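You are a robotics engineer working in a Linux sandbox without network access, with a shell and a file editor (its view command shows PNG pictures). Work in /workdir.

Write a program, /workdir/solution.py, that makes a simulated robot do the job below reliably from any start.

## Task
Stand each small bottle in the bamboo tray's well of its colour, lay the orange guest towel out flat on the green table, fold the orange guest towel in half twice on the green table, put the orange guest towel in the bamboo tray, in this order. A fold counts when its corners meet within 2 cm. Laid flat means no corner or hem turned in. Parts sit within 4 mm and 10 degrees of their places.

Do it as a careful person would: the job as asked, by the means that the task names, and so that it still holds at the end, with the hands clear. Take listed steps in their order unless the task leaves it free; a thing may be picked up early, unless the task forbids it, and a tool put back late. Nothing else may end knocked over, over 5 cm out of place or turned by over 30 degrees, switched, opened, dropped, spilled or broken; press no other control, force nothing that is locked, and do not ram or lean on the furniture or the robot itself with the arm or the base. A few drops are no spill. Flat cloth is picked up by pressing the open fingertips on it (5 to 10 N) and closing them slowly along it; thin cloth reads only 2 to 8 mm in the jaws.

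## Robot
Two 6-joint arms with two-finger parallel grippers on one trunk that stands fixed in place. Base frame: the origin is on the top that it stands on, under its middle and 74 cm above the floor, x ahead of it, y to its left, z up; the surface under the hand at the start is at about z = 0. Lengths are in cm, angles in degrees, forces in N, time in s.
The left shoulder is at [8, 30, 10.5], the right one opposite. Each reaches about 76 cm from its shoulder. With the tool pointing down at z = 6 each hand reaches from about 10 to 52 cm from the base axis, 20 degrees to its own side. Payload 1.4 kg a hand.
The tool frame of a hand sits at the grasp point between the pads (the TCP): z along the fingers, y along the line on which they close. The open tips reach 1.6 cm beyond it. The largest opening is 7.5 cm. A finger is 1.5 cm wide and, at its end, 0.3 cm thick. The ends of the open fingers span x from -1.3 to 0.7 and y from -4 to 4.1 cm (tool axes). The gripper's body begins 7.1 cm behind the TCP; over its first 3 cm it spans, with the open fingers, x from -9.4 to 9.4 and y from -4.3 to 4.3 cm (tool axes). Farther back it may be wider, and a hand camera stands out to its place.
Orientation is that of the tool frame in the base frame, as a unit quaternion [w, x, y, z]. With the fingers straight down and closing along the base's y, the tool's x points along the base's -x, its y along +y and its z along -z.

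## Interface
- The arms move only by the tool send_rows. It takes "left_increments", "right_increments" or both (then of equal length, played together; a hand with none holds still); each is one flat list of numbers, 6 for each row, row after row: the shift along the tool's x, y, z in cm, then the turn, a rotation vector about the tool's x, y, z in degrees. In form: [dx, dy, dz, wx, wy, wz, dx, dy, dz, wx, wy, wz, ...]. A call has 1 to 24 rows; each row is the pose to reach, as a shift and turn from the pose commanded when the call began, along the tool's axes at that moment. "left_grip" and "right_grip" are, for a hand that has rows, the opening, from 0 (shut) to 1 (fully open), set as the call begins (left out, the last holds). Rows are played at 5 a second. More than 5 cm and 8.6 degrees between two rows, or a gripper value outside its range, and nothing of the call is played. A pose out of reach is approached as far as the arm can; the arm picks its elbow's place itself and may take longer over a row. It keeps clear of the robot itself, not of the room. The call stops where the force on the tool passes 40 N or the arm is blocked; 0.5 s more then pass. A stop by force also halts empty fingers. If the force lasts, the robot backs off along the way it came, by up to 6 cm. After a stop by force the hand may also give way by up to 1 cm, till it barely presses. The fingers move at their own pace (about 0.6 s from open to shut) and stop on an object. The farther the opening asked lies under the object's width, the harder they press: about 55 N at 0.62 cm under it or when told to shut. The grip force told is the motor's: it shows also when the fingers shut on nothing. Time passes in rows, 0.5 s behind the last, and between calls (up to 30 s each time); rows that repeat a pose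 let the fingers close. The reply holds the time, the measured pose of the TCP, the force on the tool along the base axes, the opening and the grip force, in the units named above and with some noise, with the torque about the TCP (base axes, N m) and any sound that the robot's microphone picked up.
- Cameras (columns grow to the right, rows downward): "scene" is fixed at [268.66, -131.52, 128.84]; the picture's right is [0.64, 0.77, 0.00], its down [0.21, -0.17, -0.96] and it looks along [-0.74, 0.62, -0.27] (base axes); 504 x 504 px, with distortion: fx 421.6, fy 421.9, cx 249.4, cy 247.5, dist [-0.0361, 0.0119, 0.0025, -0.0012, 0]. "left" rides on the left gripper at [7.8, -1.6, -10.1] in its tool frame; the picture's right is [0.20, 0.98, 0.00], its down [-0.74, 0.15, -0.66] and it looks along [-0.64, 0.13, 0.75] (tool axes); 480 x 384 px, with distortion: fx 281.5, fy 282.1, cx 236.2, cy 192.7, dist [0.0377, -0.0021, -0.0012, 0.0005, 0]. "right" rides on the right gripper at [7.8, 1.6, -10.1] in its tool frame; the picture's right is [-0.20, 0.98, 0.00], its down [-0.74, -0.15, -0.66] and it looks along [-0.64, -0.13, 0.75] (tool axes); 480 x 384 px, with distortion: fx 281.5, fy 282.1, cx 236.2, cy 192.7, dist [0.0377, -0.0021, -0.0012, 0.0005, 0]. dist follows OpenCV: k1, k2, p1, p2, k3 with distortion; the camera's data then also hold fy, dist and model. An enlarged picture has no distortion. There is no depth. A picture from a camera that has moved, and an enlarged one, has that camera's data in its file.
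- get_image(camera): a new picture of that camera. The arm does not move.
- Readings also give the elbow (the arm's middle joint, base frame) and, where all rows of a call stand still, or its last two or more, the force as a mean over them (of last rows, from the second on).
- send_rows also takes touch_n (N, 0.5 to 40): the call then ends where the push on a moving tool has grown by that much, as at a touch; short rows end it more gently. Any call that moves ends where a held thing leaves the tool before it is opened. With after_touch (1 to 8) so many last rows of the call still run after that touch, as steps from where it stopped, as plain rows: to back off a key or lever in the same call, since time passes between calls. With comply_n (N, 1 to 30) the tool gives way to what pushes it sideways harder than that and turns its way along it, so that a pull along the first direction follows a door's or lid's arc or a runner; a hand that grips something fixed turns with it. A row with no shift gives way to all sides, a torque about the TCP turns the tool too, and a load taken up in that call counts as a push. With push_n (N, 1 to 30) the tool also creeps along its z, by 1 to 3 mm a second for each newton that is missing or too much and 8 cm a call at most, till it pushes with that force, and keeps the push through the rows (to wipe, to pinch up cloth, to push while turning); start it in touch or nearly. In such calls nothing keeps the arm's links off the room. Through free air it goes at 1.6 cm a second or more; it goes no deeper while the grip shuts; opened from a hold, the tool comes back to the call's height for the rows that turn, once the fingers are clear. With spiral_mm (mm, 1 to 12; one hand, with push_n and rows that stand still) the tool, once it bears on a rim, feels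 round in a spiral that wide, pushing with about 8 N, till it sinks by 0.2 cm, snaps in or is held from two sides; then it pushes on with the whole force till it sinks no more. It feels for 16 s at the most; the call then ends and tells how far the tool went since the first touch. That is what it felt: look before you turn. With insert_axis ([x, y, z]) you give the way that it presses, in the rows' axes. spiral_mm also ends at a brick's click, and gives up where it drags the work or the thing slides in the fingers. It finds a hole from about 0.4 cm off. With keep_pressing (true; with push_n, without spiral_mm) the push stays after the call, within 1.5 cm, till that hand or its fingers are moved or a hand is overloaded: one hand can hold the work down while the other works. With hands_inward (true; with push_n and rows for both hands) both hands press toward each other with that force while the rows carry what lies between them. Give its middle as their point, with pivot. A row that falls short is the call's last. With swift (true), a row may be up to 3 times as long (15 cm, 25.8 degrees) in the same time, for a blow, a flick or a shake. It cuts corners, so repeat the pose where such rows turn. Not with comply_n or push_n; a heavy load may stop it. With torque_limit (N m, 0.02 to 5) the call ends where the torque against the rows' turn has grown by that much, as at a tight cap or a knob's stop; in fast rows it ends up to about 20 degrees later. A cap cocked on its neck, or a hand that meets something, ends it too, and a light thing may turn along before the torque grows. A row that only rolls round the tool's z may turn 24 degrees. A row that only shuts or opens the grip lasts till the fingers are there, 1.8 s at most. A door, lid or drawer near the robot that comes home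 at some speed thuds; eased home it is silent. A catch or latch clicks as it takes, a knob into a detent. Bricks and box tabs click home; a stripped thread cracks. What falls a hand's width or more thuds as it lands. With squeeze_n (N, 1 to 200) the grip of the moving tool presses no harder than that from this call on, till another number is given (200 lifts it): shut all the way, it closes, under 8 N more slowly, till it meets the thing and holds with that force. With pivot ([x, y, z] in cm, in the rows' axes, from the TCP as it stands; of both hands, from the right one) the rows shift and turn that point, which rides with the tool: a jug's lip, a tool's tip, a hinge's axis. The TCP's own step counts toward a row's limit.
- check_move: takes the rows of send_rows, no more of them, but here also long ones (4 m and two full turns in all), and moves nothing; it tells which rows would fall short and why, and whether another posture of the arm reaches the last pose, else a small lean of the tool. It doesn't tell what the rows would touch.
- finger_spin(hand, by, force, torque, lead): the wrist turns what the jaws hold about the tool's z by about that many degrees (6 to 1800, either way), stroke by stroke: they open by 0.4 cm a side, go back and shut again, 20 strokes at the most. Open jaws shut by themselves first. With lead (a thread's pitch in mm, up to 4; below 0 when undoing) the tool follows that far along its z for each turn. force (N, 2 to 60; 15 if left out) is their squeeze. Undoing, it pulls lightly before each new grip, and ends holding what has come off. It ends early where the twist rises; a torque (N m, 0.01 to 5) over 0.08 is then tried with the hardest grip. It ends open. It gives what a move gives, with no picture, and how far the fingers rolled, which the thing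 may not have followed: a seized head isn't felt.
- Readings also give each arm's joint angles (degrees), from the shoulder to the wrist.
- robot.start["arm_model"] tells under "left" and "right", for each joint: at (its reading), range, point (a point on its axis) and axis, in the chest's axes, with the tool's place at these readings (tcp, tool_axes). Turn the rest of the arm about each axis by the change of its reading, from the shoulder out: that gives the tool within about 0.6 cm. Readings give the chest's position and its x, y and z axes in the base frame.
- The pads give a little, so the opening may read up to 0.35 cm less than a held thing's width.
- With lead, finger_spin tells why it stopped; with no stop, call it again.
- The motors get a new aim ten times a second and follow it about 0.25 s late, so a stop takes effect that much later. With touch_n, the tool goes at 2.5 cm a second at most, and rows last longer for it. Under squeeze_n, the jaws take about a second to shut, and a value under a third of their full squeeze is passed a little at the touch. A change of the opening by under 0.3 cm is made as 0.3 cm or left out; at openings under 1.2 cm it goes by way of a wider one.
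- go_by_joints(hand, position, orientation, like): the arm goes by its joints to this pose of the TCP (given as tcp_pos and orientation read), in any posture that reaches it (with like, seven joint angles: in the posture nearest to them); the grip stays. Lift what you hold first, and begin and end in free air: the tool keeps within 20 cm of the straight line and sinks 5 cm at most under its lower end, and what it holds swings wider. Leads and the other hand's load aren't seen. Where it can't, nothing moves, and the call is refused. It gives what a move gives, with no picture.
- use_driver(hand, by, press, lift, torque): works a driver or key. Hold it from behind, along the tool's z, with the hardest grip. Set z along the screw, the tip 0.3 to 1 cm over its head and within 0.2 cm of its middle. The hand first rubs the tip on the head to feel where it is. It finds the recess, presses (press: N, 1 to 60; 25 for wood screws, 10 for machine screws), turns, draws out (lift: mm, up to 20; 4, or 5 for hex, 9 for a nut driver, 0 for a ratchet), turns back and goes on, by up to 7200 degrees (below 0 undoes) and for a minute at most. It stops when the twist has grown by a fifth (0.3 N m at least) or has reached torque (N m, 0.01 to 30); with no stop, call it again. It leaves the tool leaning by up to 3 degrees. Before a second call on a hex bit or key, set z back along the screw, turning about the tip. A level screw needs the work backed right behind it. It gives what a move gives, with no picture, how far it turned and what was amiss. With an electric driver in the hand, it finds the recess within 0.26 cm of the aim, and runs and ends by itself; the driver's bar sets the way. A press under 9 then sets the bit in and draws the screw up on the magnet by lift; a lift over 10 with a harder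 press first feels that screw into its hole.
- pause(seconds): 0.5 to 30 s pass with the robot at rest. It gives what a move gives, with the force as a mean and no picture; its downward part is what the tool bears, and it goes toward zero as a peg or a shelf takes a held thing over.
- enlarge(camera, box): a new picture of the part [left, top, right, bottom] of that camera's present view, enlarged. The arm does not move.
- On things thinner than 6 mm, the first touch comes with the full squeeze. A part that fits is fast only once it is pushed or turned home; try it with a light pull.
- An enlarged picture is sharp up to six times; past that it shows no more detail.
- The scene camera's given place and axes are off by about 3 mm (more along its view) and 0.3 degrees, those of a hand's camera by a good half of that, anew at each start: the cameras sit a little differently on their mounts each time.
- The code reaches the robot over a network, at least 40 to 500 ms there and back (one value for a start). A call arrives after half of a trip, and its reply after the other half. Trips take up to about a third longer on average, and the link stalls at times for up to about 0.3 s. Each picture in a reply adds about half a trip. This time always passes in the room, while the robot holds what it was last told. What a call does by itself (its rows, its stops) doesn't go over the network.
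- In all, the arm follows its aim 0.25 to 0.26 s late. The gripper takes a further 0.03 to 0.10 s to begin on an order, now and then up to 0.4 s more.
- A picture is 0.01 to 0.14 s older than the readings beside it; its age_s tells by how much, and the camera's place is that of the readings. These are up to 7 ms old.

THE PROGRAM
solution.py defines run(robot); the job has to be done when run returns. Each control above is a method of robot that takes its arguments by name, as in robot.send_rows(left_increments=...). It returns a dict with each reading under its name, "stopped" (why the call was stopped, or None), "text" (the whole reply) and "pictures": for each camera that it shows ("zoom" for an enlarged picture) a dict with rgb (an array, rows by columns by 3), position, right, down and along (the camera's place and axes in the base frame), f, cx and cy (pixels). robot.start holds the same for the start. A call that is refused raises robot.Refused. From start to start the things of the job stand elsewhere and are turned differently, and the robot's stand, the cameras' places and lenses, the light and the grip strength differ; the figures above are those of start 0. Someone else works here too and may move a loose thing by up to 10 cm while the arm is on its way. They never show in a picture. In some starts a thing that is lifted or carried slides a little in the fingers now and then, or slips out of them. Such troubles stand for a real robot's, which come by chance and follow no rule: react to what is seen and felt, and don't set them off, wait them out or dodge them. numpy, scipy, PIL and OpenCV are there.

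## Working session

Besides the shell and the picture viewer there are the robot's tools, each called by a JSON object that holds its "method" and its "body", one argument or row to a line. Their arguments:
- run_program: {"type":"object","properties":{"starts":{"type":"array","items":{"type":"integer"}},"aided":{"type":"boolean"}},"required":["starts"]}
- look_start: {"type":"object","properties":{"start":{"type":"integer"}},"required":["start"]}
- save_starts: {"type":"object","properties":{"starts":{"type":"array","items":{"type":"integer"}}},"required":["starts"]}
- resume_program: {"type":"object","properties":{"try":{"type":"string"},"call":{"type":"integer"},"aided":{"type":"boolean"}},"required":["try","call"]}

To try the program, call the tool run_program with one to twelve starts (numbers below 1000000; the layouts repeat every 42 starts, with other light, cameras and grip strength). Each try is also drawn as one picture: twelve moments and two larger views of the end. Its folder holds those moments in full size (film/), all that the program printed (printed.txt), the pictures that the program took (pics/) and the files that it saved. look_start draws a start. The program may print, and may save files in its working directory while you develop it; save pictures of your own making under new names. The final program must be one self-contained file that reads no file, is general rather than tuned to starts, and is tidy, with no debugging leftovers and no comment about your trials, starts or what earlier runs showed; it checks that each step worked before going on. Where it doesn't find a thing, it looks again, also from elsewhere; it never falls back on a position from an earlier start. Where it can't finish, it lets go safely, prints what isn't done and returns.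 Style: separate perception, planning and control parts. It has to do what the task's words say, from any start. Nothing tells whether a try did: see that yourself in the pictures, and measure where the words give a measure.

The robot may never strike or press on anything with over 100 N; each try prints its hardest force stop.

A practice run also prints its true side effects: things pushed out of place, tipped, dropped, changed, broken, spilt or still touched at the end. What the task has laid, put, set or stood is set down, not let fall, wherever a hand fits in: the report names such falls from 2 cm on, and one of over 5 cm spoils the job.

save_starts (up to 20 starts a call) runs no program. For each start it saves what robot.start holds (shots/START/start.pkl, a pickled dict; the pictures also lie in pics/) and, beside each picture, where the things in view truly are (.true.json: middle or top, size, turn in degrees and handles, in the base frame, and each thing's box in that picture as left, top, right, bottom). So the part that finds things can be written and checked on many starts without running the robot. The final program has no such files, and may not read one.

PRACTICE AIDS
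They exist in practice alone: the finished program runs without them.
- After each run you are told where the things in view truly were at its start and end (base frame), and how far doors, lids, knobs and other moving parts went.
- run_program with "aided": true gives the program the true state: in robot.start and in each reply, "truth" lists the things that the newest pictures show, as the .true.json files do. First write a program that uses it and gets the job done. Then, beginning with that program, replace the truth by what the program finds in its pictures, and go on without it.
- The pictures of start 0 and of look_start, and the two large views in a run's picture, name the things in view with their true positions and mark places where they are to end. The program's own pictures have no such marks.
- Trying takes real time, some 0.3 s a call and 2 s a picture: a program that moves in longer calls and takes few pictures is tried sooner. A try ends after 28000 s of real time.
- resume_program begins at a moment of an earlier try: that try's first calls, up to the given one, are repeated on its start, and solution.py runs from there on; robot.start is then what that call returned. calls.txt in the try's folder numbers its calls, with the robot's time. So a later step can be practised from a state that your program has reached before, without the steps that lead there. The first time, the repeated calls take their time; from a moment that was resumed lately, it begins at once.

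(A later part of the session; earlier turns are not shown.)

```bash
cd /workdir; cat src/34_plan_towel.py
```

```text
PINCH_OPENING, PINCH_PUSH, PINCH_OUTSIDE, PINCH_INSET = 3.6, 7.0, 0.7, 1.5
TOWEL_MOVES, LAYER_SLIP, FOLD_REACH = 24, 1.4, 49.0
SHEET_SIZES = {1: (TOWEL_LENGTH, TOWEL_WIDTH), 2: (21.4, 28.2), 3: (21.5, 14.2)}
CLOTH_HOVER, HANGING, WIDEST_SPAN = 11.0, (12.0, 43.0), 32.0


def rim_of(size):
    return evenly_spaced(np.array([[1, 1], [1, -1], [-1, -1], [-1, 1], [1, 1]]) * size / 2, 100)


def plan_site(arms, table):
    """The place for the flat towel, its length pointing away from the robot: bare, and in both hands' reach."""
    centres = np.mgrid[28:44:0.5, -32:32:0.5].reshape(2, -1).T
    rim = rim_of(SHEET_SIZES[1])
    rim = np.vstack([rim, rim[::5] * 0.7, rim[::10] * 0.3])
    found = []
    for yaw in range(-30, 31, 3):
        frame = Site(np.zeros(2), yaw)
        points = centres[:, None] + frame.point(*rim.T)[:, :2]
        room, inside = table.clutter.side_distance(points).min(axis=1), table.inside(points).min(axis=1)
        costs = 8 * np.maximum(1.5 - room, 0) + 2 * np.maximum(0.5 - inside, 0) + 1.5 * np.maximum(3.5 - np.minimum(room, inside), 0) + abs(yaw) / 12
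        for arm in arms:
            far, near = (centres + frame.point(end * TOWEL_LENGTH / 2, arm.side * TOWEL_WIDTH / 2)[:2] for end in (1, -1))
            costs += np.maximum(norm(far - arm.base[:2]) - 51, 0) ** 2 / 30 + np.maximum(19 - norm(near), 0) ** 2 / 6
            cramped = np.maximum(1.3 - norm((near - arm.base[:2]) / [9.5, 14.5]), 0)
            costs += 10 * cramped + 100 * np.maximum(cramped - 0.2, 0)
        found.append((costs.min(), Site(centres[costs.argmin()], yaw)))
    return min(found, key=lambda entry: entry[0])[1]


def landing(drop, start, end):
    """(Ahead, height) stages that lay a hanging cloth; they begin shallow, or its hem would buckle under."""
    stages = [(start, drop + 1.5), (start - 0.24 * drop, 0.94 * drop)]
    if start - end < 0.9 * drop:
        return stages + [(end + 2, 0.63 * drop), (end, 1.0)]
    return stages + [(start - 0.41 * drop, 0.83 * drop), (end + 4, 4), (end, 1.0)]


def plan_layings(site, span, whole):
    """Ways to lay the towel, the best first, as (frame, span, stages). A long top edge is turned to run along the site."""
    flap = Pinch(site.centre, UP).flap
    drop = TOWEL_LENGTH - flap
    if whole:
        for shift, spare in ((0, 5.0), (0, 2.0), (1.5, 2.0), (3, 2.0)):
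            yield site, span, landing(drop, TOWEL_LENGTH / 2 + shift + spare, flap + shift - TOWEL_LENGTH / 2)
    if span > TOWEL_WIDTH:
        for turned, shift in itertools.product((-90, 90, -65, 65, -40, 40), (1, 5)):
            yield Site(site.point(shift, 0)[:2], site.yaw + turned), span, landing(TOWEL_WIDTH - flap, 14, -10.5)
    for start, end in ((22, -13), (16, -9)):
        yield site, min(span, TOWEL_WIDTH - 1), landing(drop, start, end)


def turning_over(ends, way, length, layers):
    """Waypoints that fold an edge over a cloth of this length, down onto the ends: those before a last look, and after."""
    top = 2 * layers * TOWEL_THICKNESS
    peak = [(length / 2 - 1.5, 0.69 * length)] if layers == 1 else []
    parts = [*peak, (length / 2 - 0.5, length / 2 - 7), (length / 5, top + 0.22 * length)], [(2.5, top + 3), (0, top + 0.3)]
    return [{hand: [at_height(end - back * way, z) for back, z in part] for hand, end in ends.items()} for part in parts]


@dataclass
class Fold:
    """Pinches, the points of the lower layer that they are to meet, the way there, and how far the cloth is drawn against it."""
    pinches: dict
    goals: dict
    way: np.ndarray
    length: float
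    pull: float = 0.0

    def turn(self, hand):
        """How far a hand turns to end as the mirror image of its pinch."""
        return 2 * wrap(heading(self.way) - heading(self.pinches[hand].inward))

    def outward(self, hand):
        return direction(heading(self.pinches[hand].inward) + self.turn(hand))

    def waypoints(self, shifts=None):
        shifts = shifts or dict.fromkeys(HANDS, -self.pull * self.way)
        ends = {hand: self.goals[hand] + shifts[hand] - self.outward(hand) * pinch.flap for hand, pinch in self.pinches.items()}
        over, down = turning_over(ends, self.way, self.length, self.pinches["left"].layers)
        return {hand: with_turns(points, self.turn(hand) * np.arange(1, len(points) + 1) / len(points)) for hand, points in over.items()}, down


def plan_first_fold(arms, sheet, twists, spare):
    """The near edge onto the far one, which is drawn in to easy reach; a little askew, which the second fold evens out."""
    way, pinches, goals = direction(sheet.yaw), {}, {}
    for hand in HANDS:
        near, far = (sheet.corners[end, SIDE[hand]].tip for end in (-1, 1))
        pinches[hand] = corner_pinch(near, direction(sheet.yaw - 45 * SIDE[hand]), direction(sheet.yaw - twists[hand] * SIDE[hand]))
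        offset = pinches[hand].point - near
        goals[hand] = far + offset - 2 * way * (offset @ way) + (0.35 * SIDE[hand] - LAYER_SLIP) * across(way) + 0.3 * way
    pulls = np.arange(2.0, 18.0)
    beyond = np.max([norm(goals[hand] - np.outer(pulls, way) - arms[hand].base[:2]) for hand in HANDS], axis=0) - FOLD_REACH
    return Fold(pinches, goals, way, TOWEL_LENGTH, pulls[np.maximum(beyond, 0).argmin()] + spare)


def plan_second_fold(sheet):
    """The left side of the halved towel onto the right one, so that the closed side will face the tray."""
    along = direction(sheet.yaw)
    places = {edge: {hand: sheet.corners[SIDE[hand], edge].tip - SIDE[hand] * PINCH_INSET * along for hand in HANDS} for edge in (1, -1)}
    return Fold({hand: Pinch(place, -across(along), 2) for hand, place in places[1].items()},
                {hand: place + 0.4 * across(along) - 0.3 * along for hand, place in places[-1].items()}, -across(along), TOWEL_WIDTH)


def awkwardness(place, table):
    """How badly the halved towel lies for the second fold: the hands hinder each other unless it is turned to the left."""
    ahead, left = place.centre
    wanted = np.interp(left, [-20, 0, 16], [15, 27, 48])
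    room = table.room(place.point(*rim_of(SHEET_SIZES[2]).T)).min()
    return max(wanted - place.yaw, place.yaw - wanted - 10, 0) / 5 + max(abs(ahead - 34) - 3, 0) / 2 + max(2.5 - room, 0)


def plan_turnings(sheet, table):
    """Straight pulls on the left end of the fold that swing the halved towel round, the best first: (cost, pinch, waypoints, place)."""
    pinch = Pinch(sheet.corners[-1, 1].tip - 3 * across(direction(sheet.yaw)), direction(sheet.yaw), 2)
    hitch, options = pinch.point + 2.5 * pinch.inward, []
    arm = norm(hitch - sheet.centre)
    for bearing in range(140, 250, 10):
        step, lead = direction(sheet.yaw + bearing), heading(hitch - sheet.centre)
        way, turned = [], 0.0
        for distance in range(1, 22):
            turned += np.degrees(step @ across(direction(lead + turned)) / trailing_length(sheet.size, arm))
            way.append([*hitch + distance * step, 3.0, turned])
            place = Site(way[-1][:2] - arm * direction(lead + turned), sheet.yaw + turned)
            options.append((awkwardness(place, table) + distance / 20 + abs(bearing - 180) / 100, pinch, way[::-3][::-1], place))
    return sorted(options, key=lambda option: option[0])


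def trailing_length(size, arm):
    """A flat thing towed at this distance from its middle runs as if on an axle that far behind the hitch."""
    return arm + size @ size / 12 / arm


def plan_stowing(sheet, tray):
    """A pinch at the middle of the closed side, and waypoints that tow the folded towel square over the tray's rim."""
    pinch = Pinch((sheet.corners[1, 1].tip + sheet.corners[-1, 1].tip) / 2, -across(direction(sheet.yaw)), 4)
    bed, length = Site(tray.bed, heading(across(tray.along))), trailing_length(sheet.size, 6.0) - 2
    first = pinch.point + pinch.inward * (length + 3)
    last = bed.point(np.clip(bed.local(first)[0] + 25, -length - 10, -length - 4), 0)[:2]
    handle = norm(last - first) / 3
    curve = BPoly(np.array([first, first - handle * pinch.inward, last - handle * direction(bed.yaw), last])[:, None], [0, 1])
    shares = np.linspace(0, 1, 10)
    leads = unit(curve(shares, 1))
    hitches = np.vstack([at_height(curve(shares) + length * leads, np.minimum(4.5 + 3 * shares, 6)), bed.point(3, 0, 6),
                         bed.point(sheet.size[1] / 2 + 0.7 - pinch.flap, 0, TRAY_TOP + 0.5)])
    return pinch, with_turns(hitches, wrap(np.append(heading(leads), [bed.yaw] * 2) - heading(-pinch.inward)))


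def with_turns(points, turns=0.0):
    """Waypoints with a fourth number: how far the hand is to have turned there."""
    points = np.array(points, float)
    return points if points.shape[1] == 4 else at_radius(points, turns)


def pair_cost(first, second):
    """How unlike the two ends of the towel's short edge two corners of the outline are."""
    chord = second.tip - first.tip
    askew = sum(np.degrees(np.arccos(min((corner.edges @ unit(sign * chord)).max(), 1))) for corner, sign in ((first, 1), (second, -1)))
    spare = TOWEL_WIDTH - norm(chord)
    return first.doubt + second.doubt + min(askew / 25, 3) + max(spare, 0) / 4 + np.clip(-2 * (spare + 1.5), 0, 6)


def slanted_axes(yaw, slant):
    """Tool orientation whose camera looks toward yaw, with the fingers tipped by a plane vector of degrees."""
    return from_rotvec(at_height(-across(slant), 0)) @ tool_axes(yaw)


def yaw_and_slant(axes):
    slant = unit(axes[:2, 2]) * np.degrees(np.arccos(np.clip(-axes[2, 2], -1, 1)))
    return np.array([heading(-(slanted_axes(0, -slant) @ FINGERS_DOWN @ axes)[:, 0]), *slant])


def fingertips(place, axes):
    return place + TIP_REACH * axes[..., 2]


@dataclass
class Pinch:
    """A pinch across an edge of the cloth: one fingertip on the table just outside `point`, the other on the cloth."""
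    point: np.ndarray
    inward: np.ndarray
    layers: int = 1

    @property
    def opening(self):
        return PINCH_OPENING + 0.5 * (self.layers - 1)

    @property
    def flap(self):
        """How far beyond the fingertips the edge comes to lie when it is let go."""
        return self.opening - PINCH_OUTSIDE - 0.85

    def pose(self, yaw, lean):
        """The tool's pose; it tips toward the cloth by as much as the cloth is thick."""
        rise = 0.4 * self.layers - 0.2
        tipped = from_rotvec(at_height(-across(self.inward) * np.degrees(rise / self.opening), 0))
        axes = tipped @ tool_axes(yaw, lean)
        middle = self.point + self.inward * (self.opening / 2 - PINCH_OUTSIDE) - 0.3 * direction(yaw)
        return at_height(middle, rise / 2) - TIP_REACH * axes[..., 2], axes


def corner_pinch(tip, middle, inward):
    """The pinch that closes along `inward` at a corner whose middle runs off along `middle`."""
    return Pinch(tip + PINCH_INSET * np.sqrt(2) * (middle - inward * (middle @ inward)), inward)


def corner_pinches(corner, wanted):
    """The ways to pinch a corner, each with a cost for closing along another direction than the wanted one."""
    middle = unit(corner.edges.sum(axis=0))
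    half = np.degrees(np.arccos(middle @ corner.edges[0]))
    for turned in np.linspace(-1, 1, 5) * min(half, 90 - half):
        inward = direction(heading(middle) + turned)
        yield corner_pinch(corner.tip, middle, inward), np.degrees(np.arccos(min(abs(inward @ wanted), 1))) / 4


def hovering(arm, joints):
    place, axes = arm.pose(joints)
    return arm.reach(at_height(place, CLOTH_HOVER), axes)


def plan_pinches(arms, choices, clearances):
    """For each hand, one of its (pinch, cost) choices and a posture for it, clear of the other hand; and the cost."""
    yaws, leans = np.mgrid[-90:91:180, -12:37:4].reshape(2, -1)
    options = {}
    for hand, pinches in choices.items():
        rated = []
        for pinch, extra in pinches:
            joints, costs = rated_postures(arms[hand], *pinch.pose(heading(pinch.inward) + yaws, leans), clearances[hand])
            rated += zip(costs + extra + np.abs(leans) / 5, itertools.repeat(pinch), joints)
        options[hand] = sorted(rated, key=lambda option: option[0])[:60]
    costs = sum(np.ix_(*([option[0] for option in options[hand]] for hand in options)))
    if len(options) == 2:
        postures = {hand: np.array([option[2] for option in options[hand]]) for hand in options}
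        for stage in (postures, {hand: hovering(arms[hand], joints) for hand, joints in postures.items()}):
            first, second = (arms[hand].all_spheres(joints, PINCH_OPENING)[:, 7:] for hand, joints in stage.items())
            gaps = sphere_gap(first[:, None], second) - 1.0
            costs = np.where(gaps < 0.1, np.inf, costs + 5 * np.maximum(2 - gaps, 0))
    if costs.min() == np.inf:
        return None, np.inf
    best = np.unravel_index(costs.argmin(), costs.shape)
    return {hand: options[hand][index][1:] for hand, index in zip(options, best)}, costs.min()


def plan_carrying(arms, starts, tips, yaws, gaps):
    """Joint paths that take the fingertips of one or both hands through points (step, hand, xyz).

    The hands stay as upright, and as near their yaws (step, hand), as their joints and the gaps allow.
    Each hand's yaw and slant are sought as seen from its shoulder, where they change least.
    """
    bearings = heading(tips - [arm.base for arm in arms])
    first = np.array([yaw_and_slant(turn(2, -bearing) @ arm.pose(joints)[1]) for arm, joints, bearing in zip(arms, starts, bearings[0])])
    firmness = np.interp(tips[..., 2:], [4, 16], [1 / 8, 1 / 30])
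    steps = norm(np.diff(tips, axis=0)).max(axis=1) + 0.3
    smoothing = np.kron(np.diff(np.eye(len(tips)), axis=0) / (3 * np.sqrt(steps))[:, None], np.eye(first.size))

    def postures(angles):
        axes = turn(2, bearings) @ slanted_axes(angles[..., 0], angles[..., 1:])
        places = tips - TIP_REACH * axes[..., 2]
        return np.stack([arm.solve(places[..., i, :], axes[..., i, :, :]) for i, arm in enumerate(arms)], -2)

    def strains(angles):
        joints = postures(angles)
        awry = np.concatenate([wrap(angles[..., :1] + (bearings - yaws)[..., None]), angles[..., 1:]], -1) * firmness
        beyond = np.maximum(7 - np.minimum(joints - JOINT_LOW, JOINT_HIGH - joints), 0)
        close = 4 * np.maximum(1.5 - gaps(joints), 0)[..., None]
        return np.concatenate([awry, beyond, close], -1).reshape(angles.shape[:-2] + (-1,))

    def unpacked(values):
        return np.concatenate([first.ravel(), values]).reshape(tips.shape)

    def misfits(values):
        return np.concatenate([strains(unpacked(values)).ravel(), smoothing @ unpacked(values).ravel()])

    def slopes(values):
        nudges = 0.2 * np.eye(first.size).reshape(-1, 1, *first.shape)
        changes = (strains(unpacked(values) + nudges) - strains(unpacked(values) - nudges)) / 0.4
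        return np.vstack([block_diag(*changes.transpose(1, 2, 0)), smoothing])[:, first.size:]

    guesses = np.tile(first * [1, 0, 0], (40, len(tips), 1, 1))
    guesses[..., 1] = 3.0 * np.arange(40)[:, None, None]
    upright = np.minimum(Arm.joint_margin(postures(guesses)), 5).argmax(axis=0)
    guess = np.take_along_axis(guesses, upright[None, ..., None], 0)[0]
    best = least_squares(misfits, guess[1:].ravel(), slopes, ftol=1e-3, max_nfev=60)
    return postures(unpacked(best.x))
```

```bash
cd /workdir; cat src/60_towel.py
```

```text
class ClothSkills:
    """Looking at the towel, pinching it, carrying it and letting it go."""

    def __init__(self, skills, scene):
        self.skills, self.scene = skills, scene
        self.outline = None
        self.held, self.twists = {}, {}

    def clearance(self, hand, neighbour=None):
        arm, blocks = self.skills.arms[hand], self.scene.blocks()
        return lambda joints: arm.clearance(joints, blocks, neighbour, PINCH_OPENING, floor=-1.5)

    def holds(self, hand):
        return 0.12 < self.skills.width(hand) < 3.0

    def tips(self, hand):
        return fingertips(*self.skills.pose(hand))

    def span(self):
        return norm(self.tips("left") - self.tips("right"))

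    def views_of(self, hand, targets, count):
        """Steep views from different places that together show the points, each if they can twice."""
        skills = self.skills
        joints, shown, fineness = skills.viewpoints(hand, at_height(targets, 0), (30, 52), 60)
        places = skills.arms[hand].camera(joints)[0]
        worth = shown * np.sqrt(np.maximum(fineness, 0)) * unit(places[:, None] - at_height(targets, 0))[..., 2] ** 2
        views, seen, apart = [], np.zeros(len(targets)), np.ones(len(joints))
        while len(views) < count and shown.any():
            best = (worth @ 0.1 ** seen * apart / np.sum(0.1 ** seen) - joint_distance(joints, skills.joints(hand)) / 2000).argmax()
            views.append(skills.view_from(hand, joints[best]))
            seen, apart = seen + shown[best], np.minimum(apart, 0.3 + norm(places - places[best]) / 25)
        return views

    def look(self, targets, layers=1):
        """Takes the towel's outline round some points, with more views of any stretch of it that was hidden."""
        hand, views = nearest_hand(targets.mean(axis=0)), []
        self.skills.park(OTHER[hand])
        for count in (2, 1, 1, 1):
            views += self.views_of(hand, targets, count)
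            self.outline = Outline(views, self.scene.table, layers)
            if len(self.outline.hidden) < 5:
                break
            targets = (self.outline.hidden[::5, None] + 4 * direction(np.arange(0, 360, 90))).reshape(-1, 2)
        self.skills.park(hand)
        return self.outline

    def shift_seen(self, hand, point, guess=np.zeros(2), reach=2.0):
        """How far the towel's border round a point lies from where it was, if this hand's camera shows it."""
        view = self.skills.snap(hand)
        if view.sample(view.lit, at_height(self.outline.border_near(point) + guess, TOWEL_THICKNESS)).mean() < 0.6:
            return guess
        return self.outline.shift_to(Outline([view], self.scene.table, self.outline.layers), point, guess, reach)

    def plan(self, choices):
        """The best pinches and postures for some hands, while any other hand is parked."""
        bodies = {hand: None if OTHER[hand] in choices else self.skills.arms[OTHER[hand]].all_spheres(parked(OTHER[hand])) for hand in choices}
        return plan_pinches(self.skills.arms, choices, {hand: self.clearance(hand, bodies[hand]) for hand in choices})

    def approach(self, grips, exact):
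        """Brings the open hands above their (pinch, posture) grips; gives the poses that a last look calls for."""
        skills = self.skills
        if grips is None:
            raise Setback("the hands can't get at the towel")
        poses = {hand: skills.arms[hand].pose(joints) for hand, (_, joints) in grips.items()}
        for hand in sorted(poses, key=lambda hand: -norm(poses[hand][0] - skills.arms[hand].base)):
            pinch, joints = grips[hand]
            skills.travel(hand, hovering(skills.arms[hand], joints), pinch.opening)
        for hand, (pinch, _) in grips.items():
            try:
                shift = pinch.inward * (self.shift_seen(hand, pinch.point) @ pinch.inward)
                poses[hand] = poses[hand][0] + at_height(shift, 0), poses[hand][1]
            except Setback:
                if exact:
                    raise
        return poses

    def take(self, grips, exact=True):
        """Presses the open fingertips down, closes them along the cloth and lifts it a little."""
        skills, poses = self.skills, self.approach(grips, exact)
        if not skills.glide({hand: [(place + 4 * UP, axes), (place + 1.6 * UP, axes)] for hand, (place, axes) in poses.items()}, 2.0):
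            raise Setback("something is in the way of the towel")
        skills.glide({hand: [(place + 1.0 * UP, axes)] for hand, (place, axes) in poses.items()}, SLOW)
        down = unit(np.sum([-UP @ axes for _, axes in poses.values()], axis=0))
        skills.hold_still(poses, 8, push_n=PINCH_PUSH, insert_axis=down.tolist())
        self.held = {hand: pinch for hand, (pinch, _) in grips.items()}
        self.shut()
        skills.shift(dict.fromkeys(poses, 2.5 * UP))
        self.twists = self.twists_of(grips)
        if not all(map(self.holds, poses)):
            raise Setback("the pinch did not take the towel")

    def shut(self):
        """On several layers the hand follows the closing jaws, so that the finger on the cloth does not drag the top one."""
        skills = self.skills
        for hand, pinch in self.held.items():
            openings = np.linspace(pinch.opening, 0.5 * pinch.layers, 4)
            for before, after in zip(openings, openings[1:]) if pinch.layers > 1 else ():
                skills.shift({hand: at_height(pinch.inward * (before - after) / 2, 0)}, grips={hand: after if after > openings[-1] else 0})
        skills.set_jaws(dict.fromkeys(self.held, 0), 4)

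    @staticmethod
    def line(tips):
        return heading(tips["left"] - tips["right"]) if len(tips) == 2 else 0.0

    def twists_of(self, grips):
        """Each hand's yaw against the line between the hands."""
        line = self.line({hand: pinch.point for hand, (pinch, _) in grips.items()})
        return {hand: yaw_and_slant(self.skills.arms[hand].pose(joints)[1])[0] - line for hand, (_, joints) in grips.items()}

    def plan_way(self, starts, ways, twists):
        """Joint paths that take the fingertips through waypoints; two hands also turn with the line between them."""
        skills, hands = self.skills, list(ways)
        arms = [skills.arms[hand] for hand in hands]
        keys = np.stack([[[*fingertips(*arm.pose(starts[arm.hand])), 0], *with_turns(ways[arm.hand])] for arm in arms], axis=1)
        counts = 1 + (norm(np.diff(keys[..., :3], axis=0)).max(axis=1) / 3).astype(int)
        steps = np.concatenate([keys[:1]] + [np.linspace(a, b, count + 1)[1:] for a, b, count in zip(keys, keys[1:], counts)])
        tips = steps[..., :3]
        yaws = np.reshape(self.line(dict(zip(hands, tips.swapaxes(0, 1)))), (-1, 1)) + steps[..., 3] + [twists[hand] for hand in hands]

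        def gaps(joints):
            bodies = {hand: arm.all_spheres(joints[..., i, :], PINCH_OPENING) for i, (hand, arm) in enumerate(zip(hands, arms))}
            return np.stack([self.clearance(hand, bodies.get(OTHER[hand], skills.body(OTHER[hand])))(joints[..., i, :])
                             for i, hand in enumerate(hands)], -1)

        paths = plan_carrying(arms, [starts[hand] for hand in hands], tips, yaws, gaps)
        if Arm.joint_margin(paths[1:]).min() < -1 or np.abs(np.diff(paths, axis=0)).max() > 40 or gaps(paths).min() < min(gaps(paths[0]).min() - 0.3, 0):
            raise Setback("there is no clear way for the hands with the towel")
        return dict(zip(hands, paths.swapaxes(0, 1)))

    def carry(self, ways, pace=3.0, checked=True):
        arrived = self.skills.follow(self.plan_way({hand: self.skills.joints(hand) for hand in ways}, ways, self.twists), pace)
        self.twists = {hand: self.twists[hand] + with_turns(way)[-1, 3] for hand, way in ways.items()}
        if checked and not all(map(self.holds, ways)):
            raise Setback("the towel has slipped from the fingers")
        if not arrived:
            raise Setback("a hand with the towel was stopped on its way")

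    def let_go(self, away):
        """Opens the jaws and draws the fingers away from the edge that they held, so that it falls flat."""
        skills, held, self.held = self.skills, self.held, {}
        skills.set_jaws({hand: pinch.opening for hand, pinch in held.items()}, 3)
        places = {hand: skills.pose(hand)[0] + at_height(1.5 * away, 1.0) for hand in held}
        skills.glide({hand: [(place, None), (at_height(place, max(place[2], HOVER)), None)] for hand, place in places.items()}, 2.5)


class TowelWork(ClothSkills):
    """Spreads the towel, folds it and puts it in the tray."""

    def __init__(self, skills, scene):
        super().__init__(skills, scene)
        self.site = self.expected = None
        self.smooth_end, self.missed = 0, []

    def run(self):
        """Takes the step that is due, and after each looks how far the work has got."""
        steps, stage, stalls = (self.spread, self.halve, self.quarter, self.stow), 0, 0
        self.prepare()
        for _ in range(TOWEL_MOVES):
            try:
                steps[stage]()
            except Setback as setback:
                print(f"Trying again: {setback}.")
                self.free_hands()
            reached = self.review(stage)
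            stalls = stalls + 1 if reached == stage else 0
            stage = reached if stalls <= stage else 0
            if stage == len(steps):
                return
        raise Setback("the towel does not come to lie as it should")

    def prepare(self):
        views = self.scene.map_middle()
        self.site = plan_site(self.skills.arms.values(), self.scene.table)
        self.look(Outline(views, self.scene.table).border[::15])

    def review(self, stage):
        """The stage reached after a step: the next one, the same one, or else the very first."""
        place, layers = self.expected
        ahead, left = np.mgrid[-1:1:9j, -1:1:5j].reshape(2, -1) * (place.size[:, None] / 2 + 2)
        self.look(place.point(ahead, left), layers)
        return next((reached for reached in (stage + 1, stage) if reached and self.has_reached(reached)), 0)

    def sheet(self):
        return self.outline.sheet(self.expected[0].yaw)

    def has_reached(self, stage):
        if stage == 4:
            return self.scene.tray.side_distance(self.outline.border).max() < 0.5
        return self.sheet().measures(*SHEET_SIZES[stage], 1.4 if stage == 1 else 2.0) and self.scene.table.clutter.side_distance(self.outline.border).min() > -0.7

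    def abreast(self, frame, span, stages):
        """Waypoints for the holding hands side by side, from (ahead, height) in a frame."""
        return {hand: [frame.point(ahead, SIDE[hand] * span / 2, z) for ahead, z in stages] for hand in self.held}

    def plan_pair(self, left, right):
        wanted = across(unit(left.tip - right.tip))
        return self.plan({"left": list(corner_pinches(left, wanted)), "right": list(corner_pinches(right, wanted))})

    def choose_corners(self):
        """Grips at the two corners that are most like the ends of a short edge, by choice where the towel lies smooth."""
        def cost_of(pair):
            tips = np.array([corner.tip for corner in pair])
            failures = sum(np.sum(norm(tips - point) < 3.5) for point in self.missed)
            return pair_cost(*pair) + self.skills.random.uniform() + 2 * failures - self.smooth_end * self.site.local(tips)[:, 0].mean() / 10

        pairs = [(cost_of(pair), pair) for pair in itertools.combinations(self.outline.corners[:9], 2) if norm(pair[0].tip - pair[1].tip) > 12]
        best, least = None, np.inf
        for cost, pair in sorted(pairs, key=lambda entry: entry[0]):
            if cost > least:
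                break
            for left, right in (pair, pair[::-1]):
                if left.tip[1] > right.tip[1] - 10:
                    grips, effort = self.plan_pair(left, right)
                    if cost + effort / 15 < least:
                        best, least = grips, cost + effort / 15
        if best is None:
            raise Setback("the towel shows no two corners that the hands can take")
        return best

    def tension(self):
        self.skills.hold_still(HANDS, 2)
        return (self.skills.force("right") - self.skills.force("left"))[:2] @ across(direction(self.site.yaw))

    def stretch(self):
        """Hangs the towel up and draws the hands apart till its top edge is taut; gives their span."""
        span = min(self.span(), TOWEL_WIDTH - 7)
        ways = self.abreast(self.site, span, [HANGING])
        middle = np.mean([self.tips(hand) for hand in HANDS], axis=0)
        lifted = {hand: at_height(middle + (self.tips(hand) - middle) * span / self.span(), 15) for hand in HANDS}
        self.carry({hand: [lifted[hand], *ways[hand]] for hand in HANDS})
        slack = self.tension()
        while span < WIDEST_SPAN:
            span += 1.5
            self.carry(self.abreast(self.site, span, [HANGING]), 1.0)
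            if self.tension() > slack + 7:
                break
        return self.span() - 1.0

    def lay(self, layings):
        """Lets the hanging towel down in the first of some (frame, span, stages) ways that the arms can go."""
        starts = {hand: self.skills.joints(hand) for hand in self.held}
        for frame, span, stages in layings:
            try:
                self.plan_way(starts, self.abreast(frame, span, stages), self.twists)
            except Setback:
                continue
            self.carry(self.abreast(frame, span, stages[:1]), 1.5)
            self.skills.hold_still(self.held, 4)
            self.carry(self.abreast(frame, span, stages[1:]), 2.5)
            return self.let_go(-direction(frame.yaw))
        raise Setback("there is no way to lay the towel down")

    def spread(self):
        """Hangs the towel from two corners and lays it down again.

        The edge that hung free comes to lie smooth. So unless the hands seem to hold the ends of a short edge,
        that free edge is laid within their reach, to be taken next.
        """
        self.expected = ideal_sheet(self.site.centre, self.site.yaw, SHEET_SIZES[1]), 1
        grips = self.choose_corners()
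        self.missed += [pinch.point for pinch, _ in grips.values()]
        self.take(grips, exact=False)
        end, self.smooth_end, self.missed = self.smooth_end, 0, []
        span = self.stretch()
        whole = end >= 0 and abs(span - (TOWEL_WIDTH - 2 * PINCH_INSET)) < 2.4
        self.lay(plan_layings(self.site, span, whole))
        self.smooth_end = -1 if whole else int(span < TOWEL_WIDTH)

    def free_hands(self):
        """Lowers what is still held onto the site, lets it go and draws both arms back."""
        skills = self.skills
        if any(self.holds(hand) and self.tips(hand)[2] > 5 for hand in self.held):
            tips = np.mean([self.tips(hand) for hand in self.held], axis=0)
            stages = [(np.clip(self.site.local(tips)[0], -12, 12), min(tips[2], 35)), (-14, 2)]
            try:
                self.carry(self.abreast(self.site, 22, stages), 2.5, checked=False)
            except Setback:
                skills.glide({hand: [(at_height(skills.pose(hand)[0], 5), None)] for hand in self.held}, SLOW, touch_n=20)
        if self.held:
            self.let_go(-direction(self.site.yaw))
        for hand in sorted(HANDS, key=lambda hand: -SIDE[hand] * skills.pose(hand)[0][1]):
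            skills.park(hand)

    def rehearse(self, pinches, *legs):
        """Grips for some pinches, or None if the arms can't go on from there through the legs' waypoints."""
        grips = self.plan({hand: [(pinch, 0)] for hand, pinch in pinches.items()})[0]
        if grips is None:
            return None
        starts, twists = {hand: joints for hand, (_, joints) in grips.items()}, self.twists_of(grips)
        try:
            for ways in ({hand: [at_height(pinch.point, 2.5)] for hand, pinch in pinches.items()}, *legs):
                starts = {hand: path[-1] for hand, path in self.plan_way(starts, ways, twists).items()}
                twists = {hand: twists[hand] + with_turns(way)[-1, 3] for hand, way in ways.items()}
        except Setback:
            return None
        return grips

    def fold(self, fold, grips):
        """Turns the pinched edge over; before it lands, each hand looks where its goal has got to."""
        self.take(grips)
        self.carry(fold.waypoints()[0], 2.0)
        shifts = {hand: self.shift_seen(hand, fold.goals[hand], -fold.pull * fold.way, 6.0 if fold.pull else 2.5) for hand in HANDS}
        if not fold.pull:
            shifts = {hand: fold.way * (shift @ fold.way) for hand, shift in shifts.items()}
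        self.carry(fold.waypoints(shifts)[1], 1.5)
        self.let_go(fold.way)

    def tow(self, pinch, way):
        """Pulls the towel along with whichever hand can go the whole way; False if neither can."""
        for hand in HANDS:
            grips = self.rehearse({hand: pinch}, {hand: way})
            if grips is not None:
                self.take(grips)
                self.carry({hand: way}, 1.5)
                self.let_go(-direction(heading(pinch.inward) + way[-1][3]))
                return True
        return False

    def halve(self):
        """The corners are pinched aslant, which keeps the wrists apart and the cameras off the arms."""
        sheet = self.sheet()
        for spare, twists in itertools.product((0, 4), ((30, 30), (45, 30), (30, 45), (60, 30), (30, 60), (15, 15))):
            fold = plan_first_fold(self.skills.arms, sheet, dict(zip(HANDS, twists)), spare)
            grips = self.rehearse(fold.pinches, *fold.waypoints())
            if grips is not None:
                self.expected = ideal_sheet(sheet.point(TOWEL_LENGTH / 4 - fold.pull, 0)[:2], sheet.yaw, SHEET_SIZES[2]), 2
                return self.fold(fold, grips)
        raise Setback("the hands can't fold the towel where it lies")

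    def quarter(self):
        """Folds the halved towel again, or first swings it round to where that is easier."""
        sheet, table = self.sheet(), self.scene.table
        fold = plan_second_fold(sheet)
        grips = self.rehearse(fold.pinches, *fold.waypoints())
        for cost, pinch, way, place in plan_turnings(sheet, table)[:24:4]:
            if grips is None or cost < awkwardness(sheet, table) - 2:
                self.expected = ideal_sheet(place.centre, place.yaw, SHEET_SIZES[2]), 2
                if self.tow(pinch, way):
                    return
        self.expected = ideal_sheet(sheet.point(0, -sheet.size[1] / 4)[:2], sheet.yaw, SHEET_SIZES[3]), 4
        self.fold(fold, grips)

    def stow(self):
        self.scene.find_tray()
        sheet, tray = self.sheet(), self.scene.tray
        self.expected = ideal_sheet(tray.bed, heading(tray.along), SHEET_SIZES[3]), 4
        if not self.tow(*plan_stowing(sheet, tray)):
            raise Setback("neither hand can take the towel to the tray")
```

```bash
cd /workdir; cat src/10_geometry.py src/30_planning.py
```

```text
"""Stands the bottles in their wells, spreads the towel, folds it twice and puts it in the tray.

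Lengths are in cm, angles in degrees, forces in N. The parts are: geometry, perception,
planning, control and the job itself.
"""
import itertools
from dataclasses import dataclass
from typing import Callable

import cv2
import numpy as np
from scipy import ndimage
from scipy.interpolate import BPoly
from scipy.linalg import block_diag
from scipy.optimize import least_squares
from scipy.sparse import csr_matrix
from scipy.sparse.csgraph import dijkstra
from scipy.spatial.transform import Rotation

HANDS = ("left", "right")
SIDE = {"left": 1, "right": -1}
OTHER = {"left": "right", "right": "left"}
UP = np.array([0.0, 0.0, 1.0])

BOTTLE_RADIUS, BOTTLE_HEIGHT, CAP_RADIUS = 1.4, 7.8, 1.1
LABEL_FOOT, LABEL_TOP = 2.6, 4.45
GREY_TRAY_FLOOR = 0.4
TRAY_LENGTH, TRAY_WIDTH, TRAY_TOP, TRAY_FLOOR = 33.6, 21.0, 2.6, 0.6
WELL_RADIUS, RING_RADIUS, WELL_PITCH, WELL_ROW_OFFSET = 1.52, 2.0, 4.1, 14.0
BED_OFFSET = 2.7
TOWEL_WIDTH, TOWEL_LENGTH, TOWEL_THICKNESS = 27.6, 43.5, 0.6


class Setback(Exception):
    """A step did not work out; the caller may look again and retry."""


# ======================================================================================
# Geometry: rotations, the arms' kinematics and clearances
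# ======================================================================================

FINGERS_DOWN = np.diag([-1.0, 1.0, -1.0])
JOINT_LOW = np.array([-148.0, -88.0, 35.0, -88.0, -88.0, -118.0])
JOINT_HIGH = np.array([148.0, 118.0, 175.0, 88.0, 88.0, 118.0])
HOME = np.array([0.0, 24.9, 72.7, 82.3, 0.0, 0.0])
JOINT_SOFTNESS = np.array([0.0, 0.07, 0.06, 0.2, 0.3, 0.0])
ERROR_SPREAD = np.array([0.7, 0.6, 0.6, 3, 2, 4] + [0.12] * 3 + [0.2] * 3 + [0.2] * 3 + [0.4])
SHOULDER_OFFSET, UPPER_ARM, WRIST_DROP = 2.0, 26.4, 7.4
FOREARM = np.array([24.5, 0.0, 6.0])
WRIST_TO_TCP = np.array([-4.4, 0.0, -16.62])
TIP_REACH, FULL_OPENING = 1.6, 7.5


def turn(axis, degrees):
    """Rotation matrices about the x, y or z axis (0, 1, 2) for any array of angles."""
    angle = np.radians(degrees)
    i, j = (axis + 1) % 3, (axis + 2) % 3
    matrix = np.zeros(np.shape(angle) + (3, 3))
    matrix[..., axis, axis] = 1
    matrix[..., i, i] = matrix[..., j, j] = np.cos(angle)
    matrix[..., j, i] = np.sin(angle)
    matrix[..., i, j] = -np.sin(angle)
    return matrix


def to_rotvec(matrix):
    return Rotation.from_matrix(matrix).as_rotvec(degrees=True)


def from_rotvec(degrees):
    return Rotation.from_rotvec(np.reshape(degrees, (-1, 3)), degrees=True).as_matrix().reshape(np.shape(degrees) + (3,))


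def norm(vectors):
    return np.linalg.norm(vectors, axis=-1)


def unit(vectors):
    return vectors / np.maximum(norm(vectors), 1e-9)[..., None]


def heading(vector):
    return np.degrees(np.arctan2(vector[..., 1], vector[..., 0]))


def direction(degrees):
    return np.stack([np.cos(np.radians(degrees)), np.sin(np.radians(degrees))], -1)


def across(vector):
    """The plane vector turned a quarter turn to the left."""
    return np.stack([-vector[..., 1], vector[..., 0]], -1)


def wrap(degrees):
    return (degrees + 180) % 360 - 180


def at_height(points, z):
    points = np.asarray(points, float)[..., :2]
    return np.concatenate([points, np.broadcast_to(z, points.shape[:-1])[..., None]], -1)


def resampled(path, count):
    marks = np.linspace(0, len(path) - 1, count)
    return np.column_stack([np.interp(marks, np.arange(len(path)), values) for values in np.transpose(path)])


def evenly_spaced(line, count):
    lengths = np.concatenate([[0], np.cumsum(norm(np.diff(line, axis=0)) + 1e-9)])
    return np.column_stack([np.interp(np.linspace(0, lengths[-1], count), lengths, values) for values in line.T])


def tool_axes(yaw, lean=0.0):
    """Tool orientation with level jaws; the camera looks, and the fingers lean, toward yaw."""
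    return turn(2, yaw) @ turn(1, -np.asarray(lean, float)) @ FINGERS_DOWN


def tool_reading(readings, hand):
    w, x, y, z = readings[hand + "_orientation"]
    return np.array(readings[hand + "_tcp_pos"], float), Rotation.from_quat([x, y, z, w]).as_matrix()


def picture_axes(picture):
    left, _, right = np.linalg.svd(np.column_stack([picture["right"], picture["down"], picture["along"]]))
    return left @ right


@dataclass
class Site:
    """A place on the table with a heading."""
    centre: np.ndarray
    yaw: float

    def point(self, ahead, left, z=0.0):
        along = direction(self.yaw)
        return at_height(self.centre + np.multiply.outer(ahead, along) + np.multiply.outer(left, across(along)), z)

    def local(self, points):
        along = direction(self.yaw)
        return (points[..., :2] - self.centre) @ np.column_stack([along, across(along)])


@dataclass
class Block:
    """An upright obstacle on the table, given by its height and the level distance from it."""
    height: float
    side_distance: Callable

    def distance(self, points):
        beside, above = self.side_distance(points), points[..., 2] - self.height
        return np.hypot(np.maximum(beside, 0), np.maximum(above, 0)) + np.minimum(np.maximum(beside, above), 0)

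    def without(self, other, margin):
        """This block, less what lies within a margin of another."""
        return Block(self.height, lambda points: np.maximum(self.side_distance(points), margin - other.side_distance(points)))


@dataclass
class Bottle:
    """The middle of a bottle's foot and its axis: in the base frame, or in that of the hand that holds it."""
    foot: np.ndarray
    axis: np.ndarray

    def point(self, height):
        return self.foot + np.multiply.outer(height, self.axis)

    @property
    def cap(self):
        return self.point(BOTTLE_HEIGHT)

    @property
    def stands(self):
        return self.axis[2] > 0.95

    def block(self):
        spine = self.point(np.linspace(0, BOTTLE_HEIGHT, 1 if self.stands else 7))[:, :2]
        height = self.cap[2] if self.stands else max(self.foot[2], self.cap[2]) + BOTTLE_RADIUS
        return Block(height, lambda points: norm(points[..., None, :2] - spine).min(axis=-1) - BOTTLE_RADIUS)


def bottle_under(cap):
    return Bottle(cap - BOTTLE_HEIGHT * UP, UP)


MAST = np.array([[0, 0, 1, 7.0]] + [[-0.16 * z, 0, z, 4.0] for z in range(6, 60, 5)] + [[-9, 0, 63, 7.0]])


def sphere_gap(first, second):
    """Least gap between two sets of spheres (x, y, z, radius), for each leading index."""
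    first, second = first[..., :, None, :], second[..., None, :, :]
    return (norm(first[..., :3] - second[..., :3]) - first[..., 3] - second[..., 3]).min(axis=(-2, -1))


class Arm:
    """One arm's kinematics. Joints: swing, shoulder, elbow, wrist pitch, wrist lean, roll.

    The true angles differ from the motors' readings by offsets and by a sag under gravity, which
    the readings make up for in the home posture only, and the camera sits a little off its
    stated place. The calibration estimates these errors.
    """

    def __init__(self, hand, start):
        self.hand = hand
        self.side = SIDE[hand]
        self.base = np.array([6.0, 30.0 * self.side, 10.5])
        self.set_errors(np.zeros(len(ERROR_SPREAD)))
        place, axes = tool_reading(start, hand)
        picture = start["pictures"][hand]
        self.camera_place = (picture["position"] - place) @ axes
        self.camera_axes = axes.T @ picture_axes(picture)

    def set_errors(self, errors):
        """Takes the errors in units of ERROR_SPREAD."""
        self.errors = errors
        self.offsets, shift, self.mount_shift, self.mount_turn, sag = np.split(errors * ERROR_SPREAD, [6, 9, 12, 15])
        self.softness = JOINT_SOFTNESS * (1 + sag)
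        self.shift = shift + self.read_pose(HOME)[0] - self.read_pose(HOME + self.deflection(HOME))[0]

    def deflection(self, joints):
        """True angles less readings."""
        upper, fore, hand = np.moveaxis(np.radians(np.cumsum(joints[..., 1:4], -1) - [0, 90, 180]), -1, 0)
        wrist = -1.5 * np.sin(hand)
        elbow = wrist + 5.3 * np.cos(fore) + 1.5 * np.sin(fore)
        lean = -0.7 * np.sin(np.radians(joints[..., 4])) * np.cos(hand)
        torques = np.stack([0 * hand, elbow + 8.8 * np.sin(upper), elbow, wrist, lean, 0 * hand], -1)
        return self.offsets + self.softness * torques

    def true_links(self, joints):
        return [(place + self.shift, axes) for place, axes in self.links(joints + self.deflection(joints))]

    def links(self, angles):
        """Places and orientations along the arm, from the shoulder to the TCP."""
        angles = np.asarray(angles, float)
        swing = turn(2, angles[..., 0])
        upper = swing @ turn(1, angles[..., 1])
        fore = upper @ turn(1, angles[..., 2] - 90)
        wrist = fore @ turn(1, angles[..., 3] - 90)
        hand = wrist @ turn(0, angles[..., 4]) @ turn(2, angles[..., 5])
        shoulder = self.base + SHOULDER_OFFSET * swing[..., 0]
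        elbow = shoulder + UPPER_ARM * upper[..., 2]
        pitch = elbow + fore @ FOREARM
        centre = pitch - WRIST_DROP * wrist[..., 2]
        return [(shoulder, upper), (elbow, fore), (centre, wrist), (centre + hand @ WRIST_TO_TCP, hand @ FINGERS_DOWN)]

    def read_pose(self, joints):
        """The TCP's pose as the robot reckons it."""
        return self.links(joints)[-1]

    def pose(self, joints):
        """The TCP's true pose at these joint readings."""
        return self.true_links(joints)[-1]

    def camera(self, joints):
        place, axes = self.pose(joints)
        return (place + axes @ (self.camera_place + self.mount_shift),
                axes @ from_rotvec(self.mount_turn) @ self.camera_axes)

    def picture_joints(self, picture):
        axes = picture_axes(picture) @ self.camera_axes.T
        return self.read_joints(picture["position"] - axes @ self.camera_place, axes)

    def read_joints(self, place, axes):
        """Inverse of read_pose; out of reach, the elbow comes out beyond its range."""
        hand = axes @ FINGERS_DOWN
        centre = place - hand @ WRIST_TO_TCP - self.base
        swing = heading(centre)
        local = turn(2, -swing) @ hand
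        pitch = np.arctan2(local[..., 0, 2], local[..., 2, 2])
        lean = -np.arcsin(np.clip(local[..., 1, 2], -1, 1))
        roll = np.arctan2(local[..., 1, 0], local[..., 1, 1])
        out = norm(centre[..., :2]) - SHOULDER_OFFSET + WRIST_DROP * np.sin(pitch)
        up = centre[..., 2] + WRIST_DROP * np.cos(pitch)
        fore = norm(FOREARM)
        cosine = (out ** 2 + up ** 2 - UPPER_ARM ** 2 - fore ** 2) / (2 * UPPER_ARM * fore)
        bend = np.arccos(np.clip(cosine, -1, 1))
        shoulder = np.arctan2(out, up) - np.arctan2(fore * np.sin(bend), UPPER_ARM + fore * np.cos(bend))
        elbow = bend + np.arctan2(FOREARM[2], FOREARM[0]) - np.maximum(cosine - 1, 0)
        rest = np.stack([shoulder, elbow, pitch + np.pi - shoulder - elbow, lean, roll], -1)
        return np.concatenate([swing[..., None], np.degrees(rest)], -1)

    def solve(self, place, axes):
        """Joint readings at which the TCP truly has this pose."""
        angles = self.read_joints(place - self.shift, axes)
        return angles - self.deflection(angles - self.offsets)

    def reach(self, place, axes):
        """Like solve, but the fingers lean away from the shoulder as far as the joints need."""
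        place = np.asarray(place, float)
        outward = turn(2, heading(place - self.base))
        leans = turn(1, -np.arange(0.0, 120.0)).reshape((-1,) + (1,) * (place.ndim - 1) + (3, 3))
        joints = self.solve(place, outward @ leans @ np.swapaxes(outward, -1, -2) @ axes)
        least = np.minimum(self.joint_margin(joints), 2).argmax(axis=0)
        return np.take_along_axis(joints, least[None, ..., None], 0)[0]

    @staticmethod
    def joint_margin(joints):
        return np.minimum(joints - JOINT_LOW, JOINT_HIGH - joints).min(axis=-1)

    def spheres(self, joints, opening=FULL_OPENING, load=()):
        """Spheres covering the arm's links, its wrist and its hand with a load (tool frame)."""
        shoulder, elbow, wrist, tool = self.true_links(joints)
        jaw = opening / 2
        fingers = [[x, sign * (jaw + y), z, radius] for sign in (-1, 1) for x, y, z, radius in (
            (-0.2, 0.1, 1.0, 0.6), (-0.6, 0.4, -0.8, 1.0), (-1.4, 0.7, -3.2, 1.8),
            (-4.6, 0.3, -4.6, 1.6), (-8.0, 0.0, -5.4, 1.5))]
        body = [[-4.4, 0, -9.0, 4.8], [-4.4, 0, -13.0, 3.3], [3.0, -self.side, -11.0, 1.0], [*self.camera_place, 2.2]]

        def carried(frame, local):
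            local = np.array(local, float)
            centres = frame[0][..., None, :] + local[:, :3] @ np.swapaxes(frame[1], -1, -2)
            return at_radius(centres, local[:, 3])

        post = carried(shoulder, [[0, 0, z, radius] for z, radius in ((0, 4.9), (5, 3.5), (10, 3.5), (15, 3.5), (20, 4.2), (28.5, 7.6))])
        foot = np.array([[0, 0, 4.0, 5.4], [0, 6.5, 1, 5.9], [0, -6.5, 1, 5.9]]) + [*self.base[:2], 0, 0]
        foot = np.broadcast_to(foot, post.shape[:-2] + foot.shape)
        fore = carried(elbow, [[x, 0, 5.6, radius] for x, radius in ((0, 3.5), (6, 5.2), (12, 3.6), (18.5, 3.6), (24.3, 4.6))])
        motors = carried(wrist, [[0, 0, 2.5, 3.8], [6.5, 0, 0, 3.7]])
        return np.concatenate([foot, post, fore], -2), motors, carried(tool, fingers + body + list(load))

    def all_spheres(self, joints, opening=FULL_OPENING):
        return np.concatenate(self.spheres(joints, opening), -2)

    def clearance(self, joints, blocks=(), neighbour=None, opening=FULL_OPENING, load=(), floor=0.0):
        """Least gap to the arm itself, the mast, the other arm's spheres, blocks and a floor."""
        links, motors, hand = self.spheres(joints, opening, load)
        front = np.concatenate([motors, hand], -2)
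        moving = np.concatenate([links[..., 5:, :], front], -2)
        gaps = [sphere_gap(hand, links), sphere_gap(motors, links[..., :9, :]), sphere_gap(moving, MAST),
                (front[..., 2] - front[..., 3]).min(-1) - floor,
                ((self.links(joints)[2][0] - self.base)[..., :2] * direction(joints[..., 0])).sum(-1) - 4]
        if neighbour is not None:
            gaps.append(sphere_gap(moving, neighbour) - 1.0)
        gaps += [(block.distance(front) - front[..., 3]).min(-1) for block in blocks]
        return np.min(gaps, axis=0)


def at_radius(centres, radii):
    return np.concatenate([centres, np.broadcast_to(radii, centres.shape[:-1])[..., None]], -1)



# ======================================================================================
# Planning: where to look from and how to get there
# ======================================================================================

TRAVEL_FLOOR, TRAVEL_GAP, HOVER = 9.0, 2.0, 13.0
PARKED = np.array([0.0, -5.0, 95.0, 80.0, 0.0, 0.0])
LOADED_SHOULDER = -25.0
JOINT_COST = np.array([1.5, 1.5, 1.2, 1.0, 1.0, 0.7])


def nearest_hand(place):
    return "left" if place[1] > 0 else "right"


def parked(hand):
    return PARKED + [25 * SIDE[hand], 0, 0, 0, 0, 0]


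def joint_distance(first, second):
    return norm((first - second) * JOINT_COST)


def plan_travel(start, goal, clearance, random):
    """A joint path that keeps clear; near its ends the gap may be as small as it is there."""
    ends = np.array([start, goal])
    end_gaps = clearance(ends)

    def is_clear(joints):
        needed = np.minimum((end_gaps - 0.3 + 0.03 * joint_distance(joints[:, None], ends)).min(axis=1), TRAVEL_GAP)
        return clearance(joints) >= needed

    share = random.uniform(size=(400, 2, 1))
    nodes = start + share[:, 0] * (goal - start)
    nodes[:, 1:4] += share[:, 1] * (PARKED - nodes)[:, 1:4]
    nodes = np.clip(nodes + random.normal(size=(400, 6)) * np.linspace(2, 40, 400)[:, None], JOINT_LOW + 3, JOINT_HIGH - 3)
    nodes = np.vstack([ends, nodes[is_clear(nodes)][::2]])
    costs = joint_distance(nodes[:, None], nodes) + 5
    for _ in range(1500):
        previous = dijkstra(costs, indices=1, return_predecessors=True)[1]
        if previous[0] < 0:
            break
        route = [0]
        while route[-1] != 1:
            route.append(previous[route[-1]])
        legs = [np.linspace(nodes[a], nodes[b], 3 + int(costs[a, b] / 4)) for a, b in zip(route, route[1:])]
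        blocked = [(a, b) for a, b, leg in zip(route, route[1:], legs) if not is_clear(leg).all()]
        if not blocked:
            return np.vstack(legs)
        for a, b in blocked:
            costs[a, b] = costs[b, a] = np.inf
    raise Setback("no clear way for the arm")


def view_candidates(arm, targets, distances, steepness, clearance, random, count=30000):
    """Postures that aim the camera at the targets from above, at least `steepness` degrees steep."""
    targets = np.atleast_2d(targets)
    low, high = random.uniform(size=(2, count, 1)) ** 2 * 0.5
    aims = targets.mean(axis=0) + (low + high) * (targets[random.integers(len(targets), size=count)] - targets.mean(axis=0))
    slants = np.degrees(np.arccos(random.uniform(np.sin(np.radians(steepness)), 1, count)))
    sight = turn(2, random.uniform(0, 360, count)) @ turn(1, 180 - slants) @ turn(2, random.uniform(0, 360, count))
    places = aims - sight[..., 2] * random.uniform(*distances, (count, 1))
    cameras = sight @ turn(1, random.uniform(-25, 25, count)) @ turn(0, random.uniform(-26, 12, count))
    axes = cameras @ arm.camera_axes.T
    joints = arm.solve(places - axes @ arm.camera_place, axes)
    joints = joints[(arm.joint_margin(joints) > 5) & (joints[:, 1] > LOADED_SHOULDER)][:2500]
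    return joints[clearance(joints) > TRAVEL_GAP][:900]


def visibility(camera, joints, targets, opening=FULL_OPENING, hiding=None):
    """For each posture and target: is it inside the picture, with no finger or sphere before it?"""
    arm = camera.arm
    places, axes = arm.camera(joints)
    pixels = camera.project((places[:, None], axes), targets)
    shown = ((pixels > 14) & (pixels < [PICTURE_SIZE[0] - 14, 285])).all(axis=-1)
    spheres = arm.spheres(joints, opening)[2][:, :10]
    if hiding is not None:
        spheres = np.concatenate([spheres, np.broadcast_to(hiding, (len(joints),) + hiding.shape)], axis=1)
    rays, centres = targets - places[:, None], spheres[..., :3] - places[:, None]
    along = unit(rays) @ np.swapaxes(centres, 1, 2)
    hidden = (norm(centres)[:, None] ** 2 - along ** 2 < (spheres[:, None, :, 3] + 0.25) ** 2) & (along > 0)
    return shown & ~(hidden & (along < norm(rays)[..., None])).any(axis=-1)


def sharpness(arm, joints, targets):
    """For each posture and target, how finely the table shows there; 1 is straight down from 30 cm."""
    rays = arm.camera(joints)[0][:, None] - targets
    return 30 * rays[..., 2] / norm(rays) ** 2


def diverse(joints, count, start):
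    """Postures that differ from each other as much as possible, in a short order."""
    chosen = [int(joint_distance(joints, start).argmin())]
    while len(chosen) < min(count, len(joints)):
        chosen.append(int(norm((joints[:, None] - joints[chosen]) / joints.std(axis=0)).min(axis=1).argmax()))
    tour = [chosen.pop(0)]
    while chosen:
        tour.append(chosen.pop(int(joint_distance(joints[chosen], joints[tour[-1]]).argmin())))
    return joints[tour]
```

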